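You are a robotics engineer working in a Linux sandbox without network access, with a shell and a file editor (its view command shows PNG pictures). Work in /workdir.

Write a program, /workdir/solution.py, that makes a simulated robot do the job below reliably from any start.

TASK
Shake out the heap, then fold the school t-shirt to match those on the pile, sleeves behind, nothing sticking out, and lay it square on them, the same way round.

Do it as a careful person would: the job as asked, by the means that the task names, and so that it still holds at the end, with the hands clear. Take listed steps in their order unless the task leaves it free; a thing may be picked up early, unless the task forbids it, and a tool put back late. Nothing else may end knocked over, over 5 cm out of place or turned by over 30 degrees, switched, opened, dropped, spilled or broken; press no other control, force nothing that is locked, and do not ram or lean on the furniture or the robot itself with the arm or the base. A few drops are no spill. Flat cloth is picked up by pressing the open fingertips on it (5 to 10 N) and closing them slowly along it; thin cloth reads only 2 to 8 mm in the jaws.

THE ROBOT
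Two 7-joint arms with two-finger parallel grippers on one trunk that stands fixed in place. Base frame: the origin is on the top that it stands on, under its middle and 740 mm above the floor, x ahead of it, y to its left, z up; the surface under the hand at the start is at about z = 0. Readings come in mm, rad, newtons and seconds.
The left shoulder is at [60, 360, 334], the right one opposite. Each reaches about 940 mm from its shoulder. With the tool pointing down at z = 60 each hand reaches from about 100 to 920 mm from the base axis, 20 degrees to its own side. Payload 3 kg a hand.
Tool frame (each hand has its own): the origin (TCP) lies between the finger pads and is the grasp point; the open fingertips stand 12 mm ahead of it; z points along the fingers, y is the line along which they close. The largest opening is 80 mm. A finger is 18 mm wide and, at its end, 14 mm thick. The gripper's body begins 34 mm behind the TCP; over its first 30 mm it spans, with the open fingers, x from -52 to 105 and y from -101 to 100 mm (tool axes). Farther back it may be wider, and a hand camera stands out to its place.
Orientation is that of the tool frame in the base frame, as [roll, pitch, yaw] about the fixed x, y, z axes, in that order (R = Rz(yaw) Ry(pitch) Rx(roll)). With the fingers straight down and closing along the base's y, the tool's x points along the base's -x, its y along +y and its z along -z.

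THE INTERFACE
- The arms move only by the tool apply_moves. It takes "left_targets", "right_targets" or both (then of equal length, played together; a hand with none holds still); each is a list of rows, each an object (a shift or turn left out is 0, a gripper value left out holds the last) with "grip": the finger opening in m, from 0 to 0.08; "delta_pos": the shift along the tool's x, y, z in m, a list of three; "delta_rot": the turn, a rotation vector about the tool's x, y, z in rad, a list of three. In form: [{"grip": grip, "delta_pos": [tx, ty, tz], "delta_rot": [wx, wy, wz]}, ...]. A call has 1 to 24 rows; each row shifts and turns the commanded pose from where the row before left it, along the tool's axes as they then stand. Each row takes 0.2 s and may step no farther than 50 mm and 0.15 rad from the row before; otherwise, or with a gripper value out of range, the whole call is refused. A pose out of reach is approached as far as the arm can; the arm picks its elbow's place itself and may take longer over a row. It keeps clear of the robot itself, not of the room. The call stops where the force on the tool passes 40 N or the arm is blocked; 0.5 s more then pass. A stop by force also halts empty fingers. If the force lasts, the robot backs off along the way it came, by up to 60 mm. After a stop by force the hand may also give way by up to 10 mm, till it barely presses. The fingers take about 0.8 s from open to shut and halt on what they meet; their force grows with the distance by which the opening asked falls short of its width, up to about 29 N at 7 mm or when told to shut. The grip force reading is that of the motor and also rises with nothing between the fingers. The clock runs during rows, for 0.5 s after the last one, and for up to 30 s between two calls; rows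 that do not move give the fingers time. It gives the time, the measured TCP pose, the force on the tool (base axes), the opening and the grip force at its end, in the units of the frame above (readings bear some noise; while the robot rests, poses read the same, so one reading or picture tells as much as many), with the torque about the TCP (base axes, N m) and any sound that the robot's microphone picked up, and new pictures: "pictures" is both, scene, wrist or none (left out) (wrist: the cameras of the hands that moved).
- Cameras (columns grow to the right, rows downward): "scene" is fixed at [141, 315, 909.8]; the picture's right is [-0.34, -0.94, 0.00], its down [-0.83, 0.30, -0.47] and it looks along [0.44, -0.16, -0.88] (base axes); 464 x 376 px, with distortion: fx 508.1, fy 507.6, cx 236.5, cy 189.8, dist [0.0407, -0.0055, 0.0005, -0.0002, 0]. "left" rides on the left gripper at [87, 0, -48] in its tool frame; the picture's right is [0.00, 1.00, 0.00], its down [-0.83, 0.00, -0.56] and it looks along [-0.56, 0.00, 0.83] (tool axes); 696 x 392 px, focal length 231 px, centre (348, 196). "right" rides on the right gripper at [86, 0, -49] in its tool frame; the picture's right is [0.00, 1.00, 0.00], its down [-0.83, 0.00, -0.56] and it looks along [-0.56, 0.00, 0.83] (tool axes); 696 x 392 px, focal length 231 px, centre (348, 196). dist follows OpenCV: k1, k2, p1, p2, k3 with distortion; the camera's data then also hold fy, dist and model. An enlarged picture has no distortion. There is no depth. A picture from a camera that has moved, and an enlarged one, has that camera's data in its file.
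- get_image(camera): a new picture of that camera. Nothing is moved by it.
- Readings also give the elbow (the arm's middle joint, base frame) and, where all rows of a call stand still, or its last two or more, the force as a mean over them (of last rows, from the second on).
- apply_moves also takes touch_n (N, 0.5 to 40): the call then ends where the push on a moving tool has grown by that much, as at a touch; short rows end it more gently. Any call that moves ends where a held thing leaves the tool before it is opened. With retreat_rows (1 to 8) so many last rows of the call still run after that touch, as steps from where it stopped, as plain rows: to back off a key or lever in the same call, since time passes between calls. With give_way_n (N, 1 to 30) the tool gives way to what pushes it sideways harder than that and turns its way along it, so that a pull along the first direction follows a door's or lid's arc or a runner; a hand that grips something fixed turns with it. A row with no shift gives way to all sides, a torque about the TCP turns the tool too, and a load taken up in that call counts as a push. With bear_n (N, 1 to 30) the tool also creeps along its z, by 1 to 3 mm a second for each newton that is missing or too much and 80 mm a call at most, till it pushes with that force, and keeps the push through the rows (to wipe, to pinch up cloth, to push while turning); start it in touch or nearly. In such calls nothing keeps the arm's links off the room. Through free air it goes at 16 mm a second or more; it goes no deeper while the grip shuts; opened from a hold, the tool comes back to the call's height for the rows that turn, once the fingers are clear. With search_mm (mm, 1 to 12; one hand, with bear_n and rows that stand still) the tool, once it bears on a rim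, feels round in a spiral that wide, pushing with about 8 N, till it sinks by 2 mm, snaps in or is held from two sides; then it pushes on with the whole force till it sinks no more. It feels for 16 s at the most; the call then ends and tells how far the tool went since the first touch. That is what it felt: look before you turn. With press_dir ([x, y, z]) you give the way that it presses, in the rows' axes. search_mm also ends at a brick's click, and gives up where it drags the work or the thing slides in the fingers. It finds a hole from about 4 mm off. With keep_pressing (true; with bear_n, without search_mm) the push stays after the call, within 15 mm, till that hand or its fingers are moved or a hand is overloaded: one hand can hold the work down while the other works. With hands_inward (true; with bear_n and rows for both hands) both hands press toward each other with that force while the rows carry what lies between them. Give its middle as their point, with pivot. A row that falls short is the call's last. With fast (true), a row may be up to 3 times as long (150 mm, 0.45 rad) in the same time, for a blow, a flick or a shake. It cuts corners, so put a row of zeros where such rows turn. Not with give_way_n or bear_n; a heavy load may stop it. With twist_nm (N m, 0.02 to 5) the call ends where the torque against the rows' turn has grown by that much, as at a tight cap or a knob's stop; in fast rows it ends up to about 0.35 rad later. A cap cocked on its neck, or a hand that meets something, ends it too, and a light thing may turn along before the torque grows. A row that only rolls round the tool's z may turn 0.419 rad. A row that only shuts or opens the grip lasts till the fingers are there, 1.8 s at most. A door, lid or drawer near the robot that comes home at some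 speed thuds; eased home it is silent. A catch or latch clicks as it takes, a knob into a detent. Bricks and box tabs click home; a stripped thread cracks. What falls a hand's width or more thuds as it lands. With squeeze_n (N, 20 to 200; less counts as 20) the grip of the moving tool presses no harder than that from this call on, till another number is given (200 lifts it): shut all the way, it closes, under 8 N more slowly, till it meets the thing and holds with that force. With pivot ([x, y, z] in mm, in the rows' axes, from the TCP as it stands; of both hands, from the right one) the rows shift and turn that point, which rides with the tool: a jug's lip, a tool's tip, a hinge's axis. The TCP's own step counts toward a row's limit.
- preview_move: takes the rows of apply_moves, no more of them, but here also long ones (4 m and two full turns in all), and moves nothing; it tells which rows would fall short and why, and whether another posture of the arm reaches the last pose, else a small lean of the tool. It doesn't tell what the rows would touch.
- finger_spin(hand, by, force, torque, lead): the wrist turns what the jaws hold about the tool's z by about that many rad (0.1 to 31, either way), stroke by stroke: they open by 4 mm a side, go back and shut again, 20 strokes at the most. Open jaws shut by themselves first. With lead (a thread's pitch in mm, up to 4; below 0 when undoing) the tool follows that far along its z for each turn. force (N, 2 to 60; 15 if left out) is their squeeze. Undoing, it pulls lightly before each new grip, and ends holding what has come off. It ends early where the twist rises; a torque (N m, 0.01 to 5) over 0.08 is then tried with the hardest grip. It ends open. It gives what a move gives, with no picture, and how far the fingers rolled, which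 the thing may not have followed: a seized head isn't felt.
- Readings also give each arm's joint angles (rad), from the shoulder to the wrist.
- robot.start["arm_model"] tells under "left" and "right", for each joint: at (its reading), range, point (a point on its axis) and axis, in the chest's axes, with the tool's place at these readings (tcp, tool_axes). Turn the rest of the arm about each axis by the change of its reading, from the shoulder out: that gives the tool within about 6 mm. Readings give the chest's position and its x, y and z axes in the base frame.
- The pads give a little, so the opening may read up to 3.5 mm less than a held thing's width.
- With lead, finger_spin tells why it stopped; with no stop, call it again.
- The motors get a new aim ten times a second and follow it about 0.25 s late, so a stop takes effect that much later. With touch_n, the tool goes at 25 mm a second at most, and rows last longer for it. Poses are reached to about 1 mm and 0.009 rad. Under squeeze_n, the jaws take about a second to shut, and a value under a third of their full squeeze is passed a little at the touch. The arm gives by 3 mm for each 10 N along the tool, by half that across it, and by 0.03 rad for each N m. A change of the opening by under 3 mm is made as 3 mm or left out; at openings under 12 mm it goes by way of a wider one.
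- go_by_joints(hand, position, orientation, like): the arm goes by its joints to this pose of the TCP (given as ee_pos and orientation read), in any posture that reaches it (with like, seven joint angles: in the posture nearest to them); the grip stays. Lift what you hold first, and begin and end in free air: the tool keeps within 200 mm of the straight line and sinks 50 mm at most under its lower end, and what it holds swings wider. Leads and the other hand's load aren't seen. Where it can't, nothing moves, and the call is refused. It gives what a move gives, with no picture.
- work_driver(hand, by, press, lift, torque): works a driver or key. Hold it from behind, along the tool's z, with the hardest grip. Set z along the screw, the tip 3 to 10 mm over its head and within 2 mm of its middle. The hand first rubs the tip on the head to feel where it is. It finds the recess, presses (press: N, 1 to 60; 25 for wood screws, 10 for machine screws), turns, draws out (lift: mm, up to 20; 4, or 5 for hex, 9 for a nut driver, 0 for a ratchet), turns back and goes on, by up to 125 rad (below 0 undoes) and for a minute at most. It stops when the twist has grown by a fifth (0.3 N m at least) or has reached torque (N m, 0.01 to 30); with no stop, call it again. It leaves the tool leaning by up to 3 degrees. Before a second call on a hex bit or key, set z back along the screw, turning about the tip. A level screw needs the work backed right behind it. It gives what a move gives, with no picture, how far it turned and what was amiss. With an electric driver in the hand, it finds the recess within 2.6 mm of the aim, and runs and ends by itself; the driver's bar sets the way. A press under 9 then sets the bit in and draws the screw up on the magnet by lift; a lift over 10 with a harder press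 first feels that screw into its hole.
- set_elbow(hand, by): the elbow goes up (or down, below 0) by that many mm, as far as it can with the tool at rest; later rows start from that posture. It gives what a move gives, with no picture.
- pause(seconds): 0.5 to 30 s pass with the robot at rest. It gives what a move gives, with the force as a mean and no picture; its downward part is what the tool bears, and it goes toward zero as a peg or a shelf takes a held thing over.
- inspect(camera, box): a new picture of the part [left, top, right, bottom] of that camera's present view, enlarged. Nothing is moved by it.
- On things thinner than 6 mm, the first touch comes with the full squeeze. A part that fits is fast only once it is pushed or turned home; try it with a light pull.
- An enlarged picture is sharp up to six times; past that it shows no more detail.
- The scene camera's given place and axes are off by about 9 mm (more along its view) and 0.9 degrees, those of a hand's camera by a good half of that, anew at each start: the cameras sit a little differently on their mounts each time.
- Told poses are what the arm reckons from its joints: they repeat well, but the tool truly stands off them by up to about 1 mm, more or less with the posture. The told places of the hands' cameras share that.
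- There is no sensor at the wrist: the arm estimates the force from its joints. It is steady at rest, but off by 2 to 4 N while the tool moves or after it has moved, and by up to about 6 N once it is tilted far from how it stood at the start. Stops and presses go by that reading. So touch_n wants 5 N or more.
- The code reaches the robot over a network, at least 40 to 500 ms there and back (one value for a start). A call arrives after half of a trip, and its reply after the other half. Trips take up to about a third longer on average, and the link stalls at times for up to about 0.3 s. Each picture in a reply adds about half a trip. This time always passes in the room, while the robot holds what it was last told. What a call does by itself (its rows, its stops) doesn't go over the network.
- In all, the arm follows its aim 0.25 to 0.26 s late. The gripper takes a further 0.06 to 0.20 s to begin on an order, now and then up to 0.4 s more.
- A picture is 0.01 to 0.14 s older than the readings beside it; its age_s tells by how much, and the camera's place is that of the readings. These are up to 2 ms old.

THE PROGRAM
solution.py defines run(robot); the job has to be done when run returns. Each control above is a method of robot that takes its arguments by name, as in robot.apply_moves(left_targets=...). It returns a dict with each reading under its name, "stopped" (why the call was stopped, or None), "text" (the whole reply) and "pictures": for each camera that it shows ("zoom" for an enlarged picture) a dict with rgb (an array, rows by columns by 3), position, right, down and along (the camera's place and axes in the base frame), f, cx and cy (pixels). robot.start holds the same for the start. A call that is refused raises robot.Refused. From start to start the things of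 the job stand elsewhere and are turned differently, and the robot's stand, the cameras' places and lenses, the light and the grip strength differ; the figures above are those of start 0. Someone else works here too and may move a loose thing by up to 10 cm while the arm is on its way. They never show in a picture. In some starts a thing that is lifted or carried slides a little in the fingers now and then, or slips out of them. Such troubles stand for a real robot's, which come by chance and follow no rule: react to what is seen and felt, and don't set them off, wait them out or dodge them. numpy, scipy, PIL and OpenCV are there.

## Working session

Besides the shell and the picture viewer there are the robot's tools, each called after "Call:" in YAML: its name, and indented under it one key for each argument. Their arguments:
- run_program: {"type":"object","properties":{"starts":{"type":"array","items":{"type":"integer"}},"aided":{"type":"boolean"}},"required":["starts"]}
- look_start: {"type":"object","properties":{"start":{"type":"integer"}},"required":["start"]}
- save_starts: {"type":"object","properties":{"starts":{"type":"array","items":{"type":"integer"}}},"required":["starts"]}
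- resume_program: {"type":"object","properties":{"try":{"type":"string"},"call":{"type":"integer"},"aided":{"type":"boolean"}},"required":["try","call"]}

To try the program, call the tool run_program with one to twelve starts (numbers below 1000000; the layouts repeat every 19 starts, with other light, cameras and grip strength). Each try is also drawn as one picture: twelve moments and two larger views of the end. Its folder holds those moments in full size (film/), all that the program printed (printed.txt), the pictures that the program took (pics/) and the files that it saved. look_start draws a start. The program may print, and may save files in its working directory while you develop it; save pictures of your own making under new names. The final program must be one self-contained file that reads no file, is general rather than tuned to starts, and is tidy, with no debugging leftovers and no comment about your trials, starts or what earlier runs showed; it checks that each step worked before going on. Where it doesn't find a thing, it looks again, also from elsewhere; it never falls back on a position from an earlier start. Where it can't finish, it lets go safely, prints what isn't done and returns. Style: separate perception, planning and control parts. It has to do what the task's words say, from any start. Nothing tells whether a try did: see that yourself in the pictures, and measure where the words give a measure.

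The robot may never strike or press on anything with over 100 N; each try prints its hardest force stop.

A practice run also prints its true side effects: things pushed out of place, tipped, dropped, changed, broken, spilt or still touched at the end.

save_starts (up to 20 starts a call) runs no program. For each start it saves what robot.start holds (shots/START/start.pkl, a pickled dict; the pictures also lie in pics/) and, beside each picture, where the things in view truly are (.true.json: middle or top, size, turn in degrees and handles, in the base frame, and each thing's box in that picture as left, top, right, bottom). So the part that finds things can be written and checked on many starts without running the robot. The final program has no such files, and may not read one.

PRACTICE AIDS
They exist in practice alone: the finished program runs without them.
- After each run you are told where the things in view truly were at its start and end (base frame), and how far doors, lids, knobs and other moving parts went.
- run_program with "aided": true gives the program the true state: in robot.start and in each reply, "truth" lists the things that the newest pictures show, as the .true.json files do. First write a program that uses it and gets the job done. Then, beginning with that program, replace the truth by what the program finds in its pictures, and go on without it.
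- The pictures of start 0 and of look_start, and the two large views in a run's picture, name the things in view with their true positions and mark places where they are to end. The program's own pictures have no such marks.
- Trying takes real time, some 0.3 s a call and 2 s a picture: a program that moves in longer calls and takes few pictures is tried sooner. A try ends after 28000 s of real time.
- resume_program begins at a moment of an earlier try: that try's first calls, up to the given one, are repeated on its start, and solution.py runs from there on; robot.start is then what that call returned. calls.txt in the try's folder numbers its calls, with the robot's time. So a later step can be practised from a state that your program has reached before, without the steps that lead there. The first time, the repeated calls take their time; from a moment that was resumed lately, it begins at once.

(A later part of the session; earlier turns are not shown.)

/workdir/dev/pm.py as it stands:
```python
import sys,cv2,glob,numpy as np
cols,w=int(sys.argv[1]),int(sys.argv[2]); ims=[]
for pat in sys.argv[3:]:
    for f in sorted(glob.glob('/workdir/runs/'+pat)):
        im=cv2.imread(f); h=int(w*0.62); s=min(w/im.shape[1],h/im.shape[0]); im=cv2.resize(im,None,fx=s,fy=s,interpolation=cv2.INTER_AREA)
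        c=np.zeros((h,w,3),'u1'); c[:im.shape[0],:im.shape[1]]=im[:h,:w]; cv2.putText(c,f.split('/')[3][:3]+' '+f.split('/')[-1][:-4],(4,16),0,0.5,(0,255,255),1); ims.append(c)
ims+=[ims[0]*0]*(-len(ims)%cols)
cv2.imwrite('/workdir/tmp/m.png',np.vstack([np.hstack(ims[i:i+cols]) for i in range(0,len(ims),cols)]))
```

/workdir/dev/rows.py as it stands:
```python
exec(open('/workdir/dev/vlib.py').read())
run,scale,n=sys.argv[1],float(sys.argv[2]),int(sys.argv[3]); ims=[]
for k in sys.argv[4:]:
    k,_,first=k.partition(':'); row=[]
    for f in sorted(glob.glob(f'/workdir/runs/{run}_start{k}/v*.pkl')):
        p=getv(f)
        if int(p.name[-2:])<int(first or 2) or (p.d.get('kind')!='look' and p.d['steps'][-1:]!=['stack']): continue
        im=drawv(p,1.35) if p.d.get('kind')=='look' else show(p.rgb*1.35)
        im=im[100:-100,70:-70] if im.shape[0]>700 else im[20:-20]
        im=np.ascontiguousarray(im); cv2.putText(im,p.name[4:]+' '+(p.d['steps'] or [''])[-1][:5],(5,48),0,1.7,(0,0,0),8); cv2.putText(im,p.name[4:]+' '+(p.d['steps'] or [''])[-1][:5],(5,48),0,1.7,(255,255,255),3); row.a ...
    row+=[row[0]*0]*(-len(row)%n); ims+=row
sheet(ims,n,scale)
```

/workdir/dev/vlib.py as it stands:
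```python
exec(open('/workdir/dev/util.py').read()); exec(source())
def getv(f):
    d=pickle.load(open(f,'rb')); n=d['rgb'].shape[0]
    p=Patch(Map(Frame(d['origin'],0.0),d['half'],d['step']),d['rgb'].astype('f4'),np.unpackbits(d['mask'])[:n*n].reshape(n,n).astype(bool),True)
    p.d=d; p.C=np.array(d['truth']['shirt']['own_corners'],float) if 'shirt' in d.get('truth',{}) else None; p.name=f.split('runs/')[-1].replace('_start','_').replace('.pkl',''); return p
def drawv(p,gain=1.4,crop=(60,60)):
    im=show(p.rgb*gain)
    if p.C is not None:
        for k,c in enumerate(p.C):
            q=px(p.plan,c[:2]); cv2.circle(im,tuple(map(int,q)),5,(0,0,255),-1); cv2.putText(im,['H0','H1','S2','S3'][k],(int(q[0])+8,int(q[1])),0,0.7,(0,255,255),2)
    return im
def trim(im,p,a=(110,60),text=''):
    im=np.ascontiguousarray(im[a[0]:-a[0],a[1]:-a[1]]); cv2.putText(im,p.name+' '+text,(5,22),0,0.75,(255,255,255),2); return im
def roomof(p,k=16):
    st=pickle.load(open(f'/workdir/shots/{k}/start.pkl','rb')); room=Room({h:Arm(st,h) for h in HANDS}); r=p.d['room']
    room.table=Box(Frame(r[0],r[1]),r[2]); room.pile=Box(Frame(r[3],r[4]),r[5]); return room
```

```bash
cd /workdir; python3 dev/rows.py 040 0.25 10 3:1 4:1 7:1 9:1 13:1; for k in 3 4 9 13; do echo "== $k"; grep "PRINT\|SHIRT\|folding_place\|plan_s\|plan_h\|STEP" runs/040_start$k/log.txt | cut -c1-170 | head -16; done
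```

```text
== 3
   plan_side_fold 0.0s None
   plan_side_fold 0.0s None
   plan_side_fold 0.0s None
   plan_side_fold 0.0s (1, {'right': array([ 519.2, -151.1,   15. ,   -0.1,    0. ]), 'left': array([ 217.4, -160.5,   15. ,   -1.1,    0. ])})
   plan_side_fold 0.0s (13, {'left': array([558.9, 111.9,  15. ,  -0.1,   0. ]), 'right': array([273.4, 210. ,  15. ,   0.1,   0. ])})
   plan_half_fold 0.1s (-5, {'left': array([192.8, 111.6,  18. ,  -1.9,  -0.1]), 'right': array([169.5, -42.6,  18. ,   1.4,   0. ])})
   plan_side_fold 0.0s None
   plan_side_fold 0.0s None
   plan_side_fold 0.0s None
   plan_side_fold 0.0s None
   plan_side_fold 0.0s None
   plan_side_fold 0.0s None
   plan_side_fold 0.0s None
   plan_side_fold 0.0s None
   plan_side_fold 0.0s (6, {'right': array([571.7, -73. ,  15. ,   0. ,   0. ]), 'left': array([ 274.7, -127.4,   15. ,   -1. ,    0. ])})
   plan_side_fold 0.1s (15, {'left': array([571.7, 193. ,  15. ,   0. ,   0. ]), 'right': array([274.7, 247.4,  15. ,   0. ,   0. ])})
== 4
   plan_side_fold 0.0s None
   plan_side_fold 0.0s None
   plan_side_fold 0.0s None
   plan_side_fold 0.0s None
   plan_side_fold 0.0s None
   plan_side_fold 0.0s None
   plan_side_fold 0.0s None
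   plan_side_fold 0.0s None
   plan_side_fold 0.0s None
   plan_side_fold 0.0s None
   plan_side_fold 0.0s None
   plan_side_fold 0.0s None
   plan_side_fold 0.0s None
   plan_side_fold 0.0s None
   plan_side_fold 0.0s (8, {'right': array([ 534.2, -121.1,   15. ,   -0.1,    0. ]), 'left': array([ 232.4, -130.5,   15. ,   -1.1,    0. ])})
   plan_side_fold 0.0s (10, {'left': array([573.9, 141.9,  15. ,  -0.1,   0. ]), 'right': array([288.4, 240. ,  15. ,  -0.1,   0. ])})
== 9
   plan_side_fold 0.0s None
   plan_side_fold 0.0s (8, {'right': array([ 601.7, -103. ,   15. ,    0. ,    0. ]), 'left': array([ 304.7, -157.4,   15. ,   -1. ,    0. ])})
   plan_side_fold 0.1s (15, {'right': array([601.7, 163. ,  15. ,   0. ,   0. ]), 'left': array([304.7, 217.4,  15. ,   0. ,   0. ])})
   plan_half_fold 0.2s (-3, {'left': array([239.7, 108. ,  18. ,  -1.6,  -0.1]), 'right': array([239.7, -48. ,  18. ,   1.6,  -0.1])})
   plan_side_fold 0.0s (3, {'right': array([ 571.7, -133. ,   15. ,    3.1,    0. ]), 'left': array([ 274.7, -187.4,   15. ,   -1. ,    0. ])})
   plan_side_fold 0.1s (15, {'left': array([571.7, 133. ,  15. ,   0. ,   0. ]), 'right': array([274.7, 187.4,  15. ,   0. ,   0. ])})
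   plan_half_fold 0.2s (10, {'left': array([209.7,  78. ,  18. ,  -1.6,   0. ]), 'right': array([209.7, -78. ,  18. ,   1.6,   0. ])})
   plan_side_fold 0.0s (8, {'right': array([ 541.7, -133. ,   15. ,    3.1,    0. ]), 'left': array([ 244.7, -187.4,   15. ,   -1. ,    0. ])})
   plan_side_fold 0.1s (15, {'left': array([541.7, 133. ,  15. ,   0. ,   0. ]), 'right': array([244.7, 187.4,  15. ,   0. ,   0. ])})
   plan_half_fold 0.2s (7, {'left': array([179.7,  78. ,  18. ,  -1.6,   0. ]), 'right': array([179.7, -78. ,  18. ,   1.8,   0. ])})
   plan_side_fold 0.0s (10, {'right': array([ 564.2, -166.1,   15. ,    3. ,    0. ]), 'left': array([ 262.4, -175.5,   15. ,   -0.9,    0. ])})
   plan_side_fold 0.1s (15, {'right': array([603.9,  96.9,  15. ,  -0.1,   0. ]), 'left': array([318.4, 195. ,  15. ,  -0.1,   0. ])})
   plan_half_fold 0.2s (6, {'left': array([237.8,  96.6,  18. ,  -1.9,   0. ]), 'right': array([214.5, -57.6,  18. ,   1.4,   0. ])})
   plan_side_fold 0.0s None
   plan_side_fold 0.0s (10, {'left': array([603.9, -51.9,  15. ,   0.1,   0. ]), 'right': array([ 318.4, -150. ,   15. ,    4. ,    0. ])})
   plan_side_fold 0.1s (15, {'left': array([564.2, 211.1,  15. ,   0.1,   0. ]), 'right': array([262.4, 220.5,  15. ,   0.1,   0. ])})
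== 13
   plan_side_fold 0.0s None
   plan_side_fold 0.0s (-3, {'left': array([540.6, -28.6,  15. ,   0.3,   0. ]), 'right': array([ 273. , -168.3,   15. ,    4.2,    0. ])})
   plan_side_fold 0.0s (10, {'left': array([462. , 225.5,  15. ,   0.3,   0. ]), 'right': array([162.2, 189.7,  15. ,  -3.6,   0. ])})
   plan_half_fold 0.5s None
   plan_side_fold 0.0s (-3, {'right': array([558.9, -66.9,  15. ,   0.4,   0. ]), 'left': array([ 273.4, -165. ,   15. ,    4.3,    0. ])})
   plan_side_fold 0.1s (15, {'left': array([519.2, 196.1,  15. ,   0.1,   0. ]), 'right': array([217.4, 205.5,  15. ,   0.1,   0. ])})
   plan_half_fold 0.2s (-3, {'left': array([169.5,  87.6,  18. ,  -1.4,   0. ]), 'right': array([192.8, -66.6,  18. ,   1.9,  -0.1])})
   plan_side_fold 0.0s None
   plan_side_fold 0.0s (-3, {'right': array([ 511.7, -118. ,   15. ,    3.1,    0. ]), 'left': array([ 214.7, -172.4,   15. ,   -0.8,    0. ])})
   plan_side_fold 0.0s (15, {'left': array([511.7, 148. ,  15. ,   0. ,   0. ]), 'right': array([214.7, 202.4,  15. ,   0. ,   0. ])})
   plan_half_fold 1.5s None
   plan_side_fold 0.1s (-1, {'right': array([ 504.2, -166.1,   15. ,    3. ,    0. ]), 'left': array([ 202.4, -175.5,   15. ,   -0.6,    0. ])})
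   plan_side_fold 0.1s (15, {'left': array([543.9,  96.9,  15. ,  -0.1,   0. ]), 'right': array([258.4, 195. ,  15. ,  -0.1,   0. ])})
   plan_half_fold 0.3s (5, {'left': array([177.8,  96.6,  18. ,  -1.7,   0. ]), 'right': array([154.5, -57.6,  18. ,   1.6,   0. ])})
   plan_side_fold 0.1s (-3, {'right': array([510.6, -28.6,  15. ,   0.5,   0. ]), 'left': array([ 243. , -168.3,   15. ,    4.4,    0. ])})
   plan_side_fold 0.0s None
```

View /workdir/tmp/m.png

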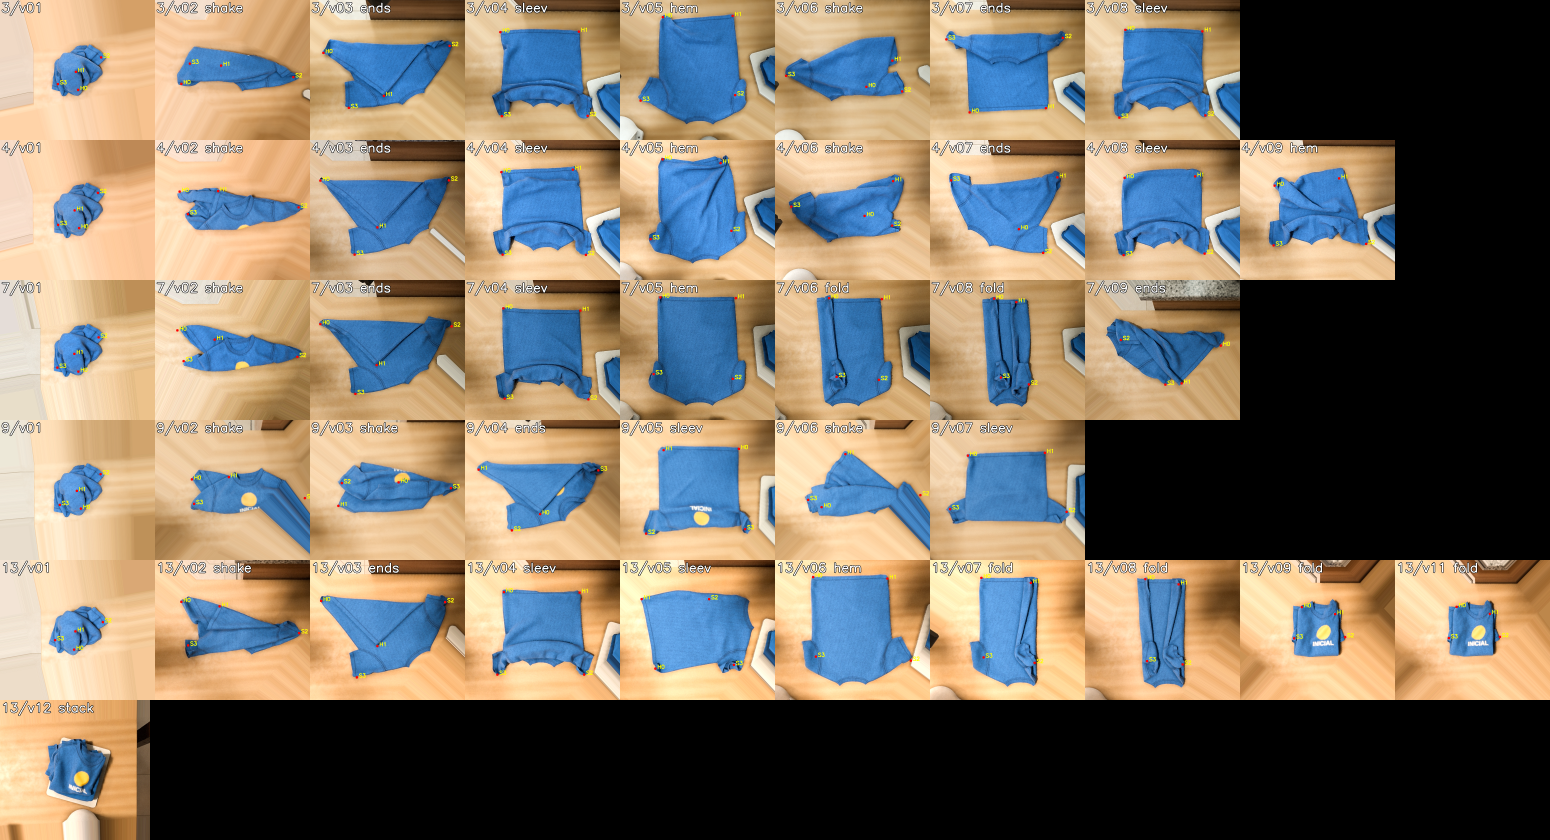

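```bash
cd /workdir; for k in 3 4 9 13 2 10; do echo "== $k"; awk '/folding_place/{f=1} f' runs/040_start$k/log.txt | grep "PRINT\|SHIRT\|folding_place\|plan_s\|plan_h\|STEP\|LOOK" | cut -c1-200 | sed 's/array//g; s/  */ /g' | head -22; done | grep -v "plan_spread ("
```

```text
== 3
 folding_place 7.8s (([546.7, 45. ]), np.float64(0.0))
LOOK v01 look(6,) call 22 t=34 after [] area 29877
LOOK v02 look(6,) call 36 t=67 after ['shake'] area 53249
 plan_spread 0.1s (([558.8, 30. ]), np.float64(0.0))
 STEP ends [558.8 30. ] 0.0 {'left': ([438.6, 311.4, 15. , -0.1, 0. ]), 'right': ([ 437.1, -121.7, 15. , 0. , 0. ])}
LOOK v03 look(6,) call 48 t=94 after ['ends'] area 93372
 plan_spread 0.1s (([262.2, 15. ]), np.float64(3.14))
 STEP sleeves [262.2 15. ] 3.14 {'right': ([ 558. , -204. , 15. , 0.3, 0. ]), 'left': ([336.5, 176.9, 15. , 0.7, 0. ])}
LOOK v04 look(6,) call 60 t=126 after ['sleeves'] area 101534
 SHIRT hem [592.6 18.2] 0.00 w 313 L 355 face 0 flat False corners [7, 10] neck 0 sleeves [-331.7 175.8] [-348.5 -186.6]
 STEP hem [526.7 45. ] 0.0 {'left': ([564.7, 152.4, 15. , 6. , 0. ]), 'right': ([ 564.2, -110.9, 15. , 0.3, 0. ])}
LOOK v05 look(6,) call 72 t=155 after ['hem'] area 137147
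 SHIRT hem [531.2 54.1] 0.07 w 311 L 429 face -1 flat True corners [13, 6] neck 12 sleeves [-307.8 248.7] [-356.5 -175.6]
 plan_side_fold 0.1s (11, {'left': ([499.2, 175.3, 15. , 0.1, 0. ]), 'right': ([218.6, 240.6, 15. , -3.1, 0. ])})
 plan_side_fold 0.0s (10, {'right': ([518.1, -74.3, 15. , 3.2, 0. ]), 'left': ([ 193.3, -119.1, 15. , -0.7, 0. ])})
 plan_half_fold 0.8s None
 plan_spread 0.5s None
LOOK v06 look(6,) call 84 t=186 after ['shake'] area 78140
 plan_spread 0.1s (([558.8, 30. ]), np.float64(0.0))
 STEP ends [558.8 30. ] 0.0 {'left': ([370.6, 343.2, 15. , 0. , 0. ]), 'right': ([302.1, -82.6, 15. , -0.5, 0. ])}
LOOK v07 look(6,) call 98 t=219 after ['ends'] area 104913
 SHIRT hem [261.9 14.9] -3.10 w 321 L 325 face 0 flat False corners [9, 5] neck 0 sleeves [-294.3 239.3] [-307.5 -237.6]
== 4
 folding_place 6.0s (([561.7, 60. ]), np.float64(0.0))
LOOK v01 look(6,) call 22 t=34 after [] area 30311
LOOK v02 look(6,) call 34 t=61 after ['shake'] area 52896
 plan_spread 0.1s (([573.8, 45. ]), np.float64(0.0))
 STEP ends [573.8 45. ] 0.0 {'left': ([520.2, 334.4, 15. , -0.2, 0. ]), 'right': ([ 471.1, -116.6, 15. , -0.1, 0. ])}
LOOK v03 look(6,) call 46 t=86 after ['ends'] area 98319
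 plan_spread 0.1s (([262.2, 30. ]), np.float64(3.14))
 STEP sleeves [262.2 30. ] 3.14 {'right': ([ 583. , -198.3, 15. , 0.1, 0. ]), 'left': ([315. , 155.8, 15. , 0.8, 0. ])}
LOOK v04 look(6,) call 58 t=111 after ['sleeves'] area 103972
 SHIRT hem [591.1 42.1] 0.04 w 311 L 352 face 0 flat False corners [3, 17] neck 0 sleeves [-323.4 184.8] [-335. -184.4]
 STEP hem [531.7 60. ] 0.0 {'left': ([561.4, 174.2, 15. , 5.8, 0. ]), 'right': ([570.6, -76.7, 15. , 0.3, 0. ])}
LOOK v05 look(6,) call 71 t=145 after ['hem'] area 125649
 SHIRT hem [544.4 56.5] 0.05 w 301 L 414 face -1 flat False corners [13, 19] neck -20 sleeves [-325.4 195.1] [-323.9 -188.5]
 plan_spread 0.5s None
LOOK v06 look(6,) call 83 t=175 after ['shake'] area 77567
 plan_spread 0.1s (([573.8, 45. ]), np.float64(0.0))
 STEP ends [573.8 45. ] 0.0 {'left': ([388.1, 376.8, 15. , -0.2, 0. ]), 'right': ([475.6, -31.6, 15. , 0.4, 0. ])}
LOOK v07 look(6,) call 95 t=201 after ['ends'] area 95794
 plan_spread 0.1s (([262.2, 30. ]), np.float64(3.14))
 STEP sleeves [262.2 30. ] 3.14 {'right': ([ 297.3, -103.3, 15. , -1. , 0. ]), 'left': ([570.2, 244. , 15. , -0.1, 0. ])}
LOOK v08 look(6,) call 107 t=229 after ['sleeves'] area 100433
 SHIRT hem [583.1 35.6] 0.04 w 319 L 342 face 0 flat False corners [27, 12] neck 0 sleeves [-325.8 179.5] [-326.3 -177.5]
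== 9
 folding_place 4.8s (([591.7, 30. ]), np.float64(0.0))
LOOK v01 look(6,) call 22 t=35 after [] area 29450
LOOK v02 look(6,) call 41 t=72 after ['shake'] area 44283
LOOK v03 look(6,) call 57 t=111 after ['shake'] area 62816
 plan_spread 0.1s (([558.8, 0. ]), np.float64(0.0))
 STEP ends [558.8 0. ] 0.0 {'left': ([394.6, 248.8, 15. , 0.3, 0. ]), 'right': ([ 454.8, -176.1, 15. , 3.7, 0. ])}
LOOK v04 look(6,) call 71 t=144 after ['ends'] area 83300
 plan_spread 0.1s (([262.2, 0. ]), np.float64(3.14))
 STEP sleeves [262.2 0. ] 3.14 {'right': ([ 551.9, -220.5, 15. , 3.2, 0. ]), 'left': ([335.7, 115.3, 15. , 0.8, 0. ])}
LOOK v05 look(6,) call 83 t=174 after ['sleeves'] area 111404
 SHIRT hem [592.9 -3. ] -0.00 w 317 L 353 face 1 flat False corners [10, 6] neck 0 sleeves [-341.6 218.4] [-329.8 -208.1]
 plan_spread 0.0s None
LOOK v06 look(6,) call 103 t=216 after ['shake'] area 59929
 plan_spread 0.1s (([262.2, 0. ]), np.float64(3.14))
 STEP sleeves [262.2 0. ] 3.14 {'right': ([ 482.7, -112.1, 15. , 0.6, 0. ]), 'left': ([408.5, 239. , 15. , 0.8, 0. ])}
LOOK v07 look(6,) call 115 t=244 after ['sleeves'] area 98810
 SHIRT hem [524.9 -1.7] 0.04 w 320 L 289 face 0 flat False corners [8, 5] neck 0 sleeves [-271. 218.6] [-258.9 -245.6]
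 STEP hem [571.7 30. ] 0.0 {'left': ([495.6, 128.7, 15. , 5.5, 0. ]), 'right': ([ 505.6, -136.5, 15. , 0.8, 0. ])}
PRINT Not done: the shirt is not folded and on the pile
== 13
 folding_place 12.0s (([561.7, 45. ]), np.float64(0.0))
LOOK v01 look(6,) call 22 t=35 after [] area 29790
LOOK v02 look(6,) call 34 t=64 after ['shake'] area 63143
 plan_spread 0.1s (([558.8, 0. ]), np.float64(0.0))
 STEP ends [558.8 0. ] 0.0 {'left': ([571.3, 274.2, 15. , -0.4, 0. ]), 'right': ([ 456.6, -154.8, 15. , 0.2, 0. ])}
LOOK v03 look(6,) call 46 t=90 after ['ends'] area 103173
 plan_spread 0.1s (([262.2, 0. ]), np.float64(3.14))
 STEP sleeves [262.2 0. ] 3.14 {'right': ([ 554.5, -233. , 15. , 0.3, 0. ]), 'left': ([277.4, 104.7, 15. , 0.9, 0. ])}
LOOK v04 look(6,) call 60 t=120 after ['sleeves'] area 96957
 SHIRT hem [ 441.5 -157.4] -1.53 w 280 L 361 face 0 flat False corners [8, 31] neck 0 sleeves [-307.2 156.3] [-345.4 -177.9]
 plan_spread 0.1s (([262.2, 0. ]), np.float64(3.14))
 STEP sleeves [262.2 0. ] 3.14 {'right': ([274.5, 173.4, 15. , 1.3, 0. ]), 'left': ([566.1, 138.1, 15. , -0.3, 0. ])}
LOOK v05 look(6,) call 73 t=152 after ['sleeves'] area 119022
 SHIRT hem [390.2 194.7] 1.76 w 310 L 417 face -1 flat False corners [12, 3] neck -7 sleeves [-332.2 204. ] [-375. -92.6]
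 STEP hem [541.7 45. ] 0.0 {'left': ([274.3, 144.4, 15. , 7.3, 0. ]), 'right': ([522.8, 197.3, 15. , 2.5, 0. ])}
LOOK v06 look(6,) call 86 t=183 after ['hem'] area 139991
 SHIRT hem [569.2 49.6] 0.03 w 311 L 435 face -1 flat True corners [6, 9] neck 2 sleeves [-354.3 185.7] [-333.2 -236.7]
 plan_side_fold 0.1s (15, {'left': ([543.1, 178.8, 15. , 0. , 0. ]), 'right': ([217.9, 199.5, 15. , 0. , 0. ])})
 plan_side_fold 0.1s (1, {'left': ([548.5, -78.8, 15. , 0. , 0. ]), 'right': ([ 249.7, -134.9, 15. , 4.2, 0. ])})
 plan_half_fold 0.2s (-6, {'left': ([178.2, 111.4, 18. , -1.5, -0.1]), 'right': ([183.2, -44.6, 18. , 1.6, -0.1])})
 plan_side_fold 0.1s (1, {'left': ([548.5, -78.8, 15. , 0. , 0. ]), 'right': ([ 249.6, -134.9, 15. , 4.2, 0. ])})
LOOK v07 look(8,) call 103 t=221 after ['fold'] area 96933
== 2
 folding_place 11.4s (([573.8, 112.6]), np.float64(0.15))
LOOK v01 look(6,) call 22 t=36 after [] area 29317
LOOK v02 look(6,) call 40 t=77 after ['shake'] area 49664
 plan_spread 0.1s (([558.8, 30. ]), np.float64(0.0))
 STEP ends [558.8 30. ] 0.0 {'left': ([481.8, 305.5, 15. , -0.1, 0. ]), 'right': ([ 450.1, -128.4, 15. , 0.3, 0. ])}
LOOK v03 look(6,) call 52 t=103 after ['ends'] area 90962
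 plan_spread 0.1s (([262.2, 45. ]), np.float64(3.14))
 STEP sleeves [262.2 45. ] 3.14 {'right': ([ 555.9, -177.3, 15. , 0.1, 0. ]), 'left': ([257.8, 114. , 15. , 0.9, 0. ])}
LOOK v04 look(6,) call 64 t=128 after ['sleeves'] area 94682
 SHIRT hem [578.6 35.3] -0.03 w 313 L 338 face 0 flat False corners [6, 9] neck 0 sleeves [-326.3 177.9] [-262.2 -190.8]
 STEP hem [554.1 109.6] 0.15 {'left': ([556.6, 168.8, 15. , 6. , 0. ]), 'right': ([544.7, -96.7, 15. , 0.5, 0. ])}
LOOK v05 look(6,) call 76 t=157 after ['hem'] area 135872
 SHIRT hem [577.1 112.1] 0.16 w 314 L 435 face -1 flat True corners [12, 12] neck 1 sleeves [-355.8 181.9] [-315. -199.6]
 plan_side_fold 0.0s (14, {'left': ([532.9, 234.6, 15. , 0.2, 0. ]), 'right': ([208.4, 213.4, 15. , 0.2, 0. ])})
 plan_side_fold 0.0s (6, {'left': ([570.2, -21.4, 15. , -0.1, 0. ]), 'right': ([ 301.4, -106. , 15. , 4.1, 0. ])})
 plan_half_fold 0.4s (-10, {'left': ([181. , 125.7, 18. , -1.4, -0.1]), 'right': ([205.8, -28.3, 18. , 1.7, -0.1])})
 plan_side_fold 0.0s (6, {'left': ([570.2, -21.4, 15. , -0.1, 0. ]), 'right': ([ 301.3, -106. , 15. , 4.1, 0. ])})
LOOK v06 look(8,) call 87 t=182 after ['fold'] area 98459
 plan_side_fold 0.0s (15, {'left': ([540.1, 224.3, 15. , 0.1, 0. ]), 'right': ([216.8, 211.5, 15. , 0.1, 0. ])})
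LOOK v07 look(8,) call 97 t=202 after ['fold'] area 74364
 plan_half_fold 0.4s (-23, {'left': ([185.3, 136.5, 18. , -1.4, 0. ]), 'right': ([206. , -7.8, 18. , 1.7, -0.1])})
PRINT Looking again: no cloth between the fingers
== 10
 folding_place 8.3s (([580.4, 149.4]), np.float64(0.3))
LOOK v01 look(6,) call 22 t=39 after [] area 28972
LOOK v02 look(6,) call 39 t=82 after ['shake'] area 51819
 plan_spread 0.1s (([558.8, 15. ]), np.float64(0.0))
 STEP ends [558.8 15. ] 0.0 {'left': ([493. , 301.6, 15. , -0.1, 0. ]), 'right': ([ 437.7, -122.2, 15. , 0.6, 0. ])}
LOOK v03 look(6,) call 51 t=114 after ['ends'] area 92368
 plan_spread 0.1s (([262.2, 15. ]), np.float64(3.14))
 STEP sleeves [262.2 15. ] 3.14 {'right': ([ 547.9, -221.5, 15. , 3.7, 0. ]), 'left': ([308.3, 123.6, 15. , 0.8, 0. ])}
LOOK v04 look(6,) call 64 t=149 after ['sleeves'] area 100228
 SHIRT hem [592. 23.5] 0.03 w 311 L 353 face 0 flat False corners [3, 6] neck 0 sleeves [-324.8 181.9] [-350.1 -164. ]
 STEP hem [561.3 143.5] 0.3 {'left': ([563.6, 156.4, 15. , 5.5, 0. ]), 'right': ([ 571.1, -106.6, 15. , 0.8, 0. ])}
LOOK v05 look(6,) call 76 t=180 after ['hem'] area 130631
 SHIRT hem [583. 145.9] 0.29 w 314 L 419 face -1 flat False corners [10, 16] neck 2 sleeves [-280.2 213. ] [-339.4 -176.2]
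 plan_side_fold 0.1s None
 plan_spread 0.1s (([262.2, 15. ]), np.float64(3.14))
 STEP sleeves [262.2 15. ] 3.14 {'right': ([315.8, -96. , 15. , -0.8, 0. ]), 'left': ([262.4, 244.2, 15. , -0.4, 0.2])}
LOOK v06 look(6,) call 88 t=214 after ['sleeves'] area 118243
 SHIRT hem [600.5 -3.2] -0.00 w 315 L 364 face 0 flat False corners [1, 13] neck 0 sleeves [-338.7 220.4] [-296.7 -213.4]
 STEP hem [561.3 143.5] 0.3 {'left': ([578.3, 133.2, 15. , 5.5, 0. ]), 'right': ([ 572.5, -128.3, 15. , 0.8, 0. ])}
LOOK v07 look(6,) call 100 t=246 after ['hem'] area 137988
 SHIRT hem [585.8 143. ] 0.34 w 314 L 428 face -1 flat False corners [6, 16] neck -5 sleeves [-327.2 239. ] [-368.6 -174.6]
 plan_side_fold 0.1s (12, {'left': ([519.1, 261.5, 15. , 0.3, 0. ]), 'right': ([213.3, 238. , 15. , -3.1, 0. ])})
```

```bash
cd /workdir; grep -n -B12 "LOOK v02" runs/040_start9/log.txt | cut -c1-200; grep -A1 "LOOK v0[02]" runs/040_start9/log.txt | cut -c1-330; ls runs/040_start9/pics | grep png | tr '\n' ' '
```

```text
55-#25 apply ['bear_n'] t=43/87 l:[599 297  16] F[-1 -5  6] w2.6 q 
56-#26 apply  t=48/123 l:[429 187 566] F[-1  1 -2] w2.6 q 
57-#27 apply ['fast'] t=50/139 l:[429 188 567] F[-2 -1 -2] w2.6 q 
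58-#28 apply  t=52/148 l:[461 368 550] F[-2 -1  1] w2.6 q 
59-#29 apply  t=56/182 l:[ 456 -179   26] F[-3  1 -1] w2.6 q 
60-#30 apply  t=58/193 l:[ 457 -178   26] F[-2 -1 -1] w35.5 q 
61-#31 apply  t=59/197 l:[ 458 -178  130] F[-1  0 -1] w35.5 q 
62-#32 apply  t=65/213 l:[430 550 415] F[-1  0  0] w79.5 q r:[548   3 438] F[0 2 0] w80.0 q 
63-#33 apply  t=66/220 l:[350 604 422] F[ 0  0 -1] w79.5 q r:[489 124 442] F[ 1  1 -1] w80.0 q 
64-#35 apply  t=68/230 l:[351 605 420] F[-1  1  0] w79.5 q r:[503 102 470] F[-1  0 -1] w80.0 q 
65-#37 apply  t=70/236 l:[351 605 420] F[-2  0  0] w79.5 q r:[502 105 500] F[ 0  0 -1] w80.0 q 
66-#39 apply  t=72/239 l:[351 605 420] F[-2  0  0] w79.5 q r:[504 117 530] F[-1  1 -2] w80.0 q 
67:LOOK v02 look(6,) call 41 t=72 after ['shake'] area 44283
LOOK v00 look_at_pile(45.0,) call 19 t=27 after [] area 36875
   shirt [[465.0, 365.0, 1.0], [536.0, 381.0, 1.0], [603.0, 286.0, 1.0], [480.0, 449.0, 1.0]] neck [629.0, 365.0, 5.0] open 0.21 top 111.0 c [543.0, 378.0, 32.0] [('top', [337.0, -365.0], None), ('low', [335.0, -364.0], None)]
--
LOOK v02 look(6,) call 41 t=72 after ['shake'] area 44283
   shirt [[521.0, 278.0, 7.0], [530.0, 130.0, 10.0], [446.0, -174.0, 14.0], [423.0, 269.0, 1.0]] neck [544.0, 52.0, 2.0] open 0.41 top 42.0 c [459.0, 74.0, 13.0] [('top', [337.0, -365.0], None), ('low', [335.0, -364.0], None)]
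000_left.png 000_right.png 000_scene.png 002_left.png 003_right.png 006_left.png 007_right.png 009_right.png 012_right.png 014_right.png 017_right.png 019_right.png 022_right.png 023_zoom.png 026_left.png 027_zoom.png 043_right.png 045_right.png 048_right.png 050_right.png 051_zoom.png 069_right.png 071_right.png 072_zoom.png 090_right.png 091_zoom.png 105_right.png 106_zoom.png 122_right.png 124_right.png 126_right.png 128_right.png 129_zoom.png 142_right.png 143_zoom.png 
```

```bash
cd /workdir; python3 dev/pm.py 3 520 '040_start9/pics/04[358]_right.png' '040_start9/pics/05[01]_*.png' '040_start9/pics/122_right.png'
```

```text
(no output)
```

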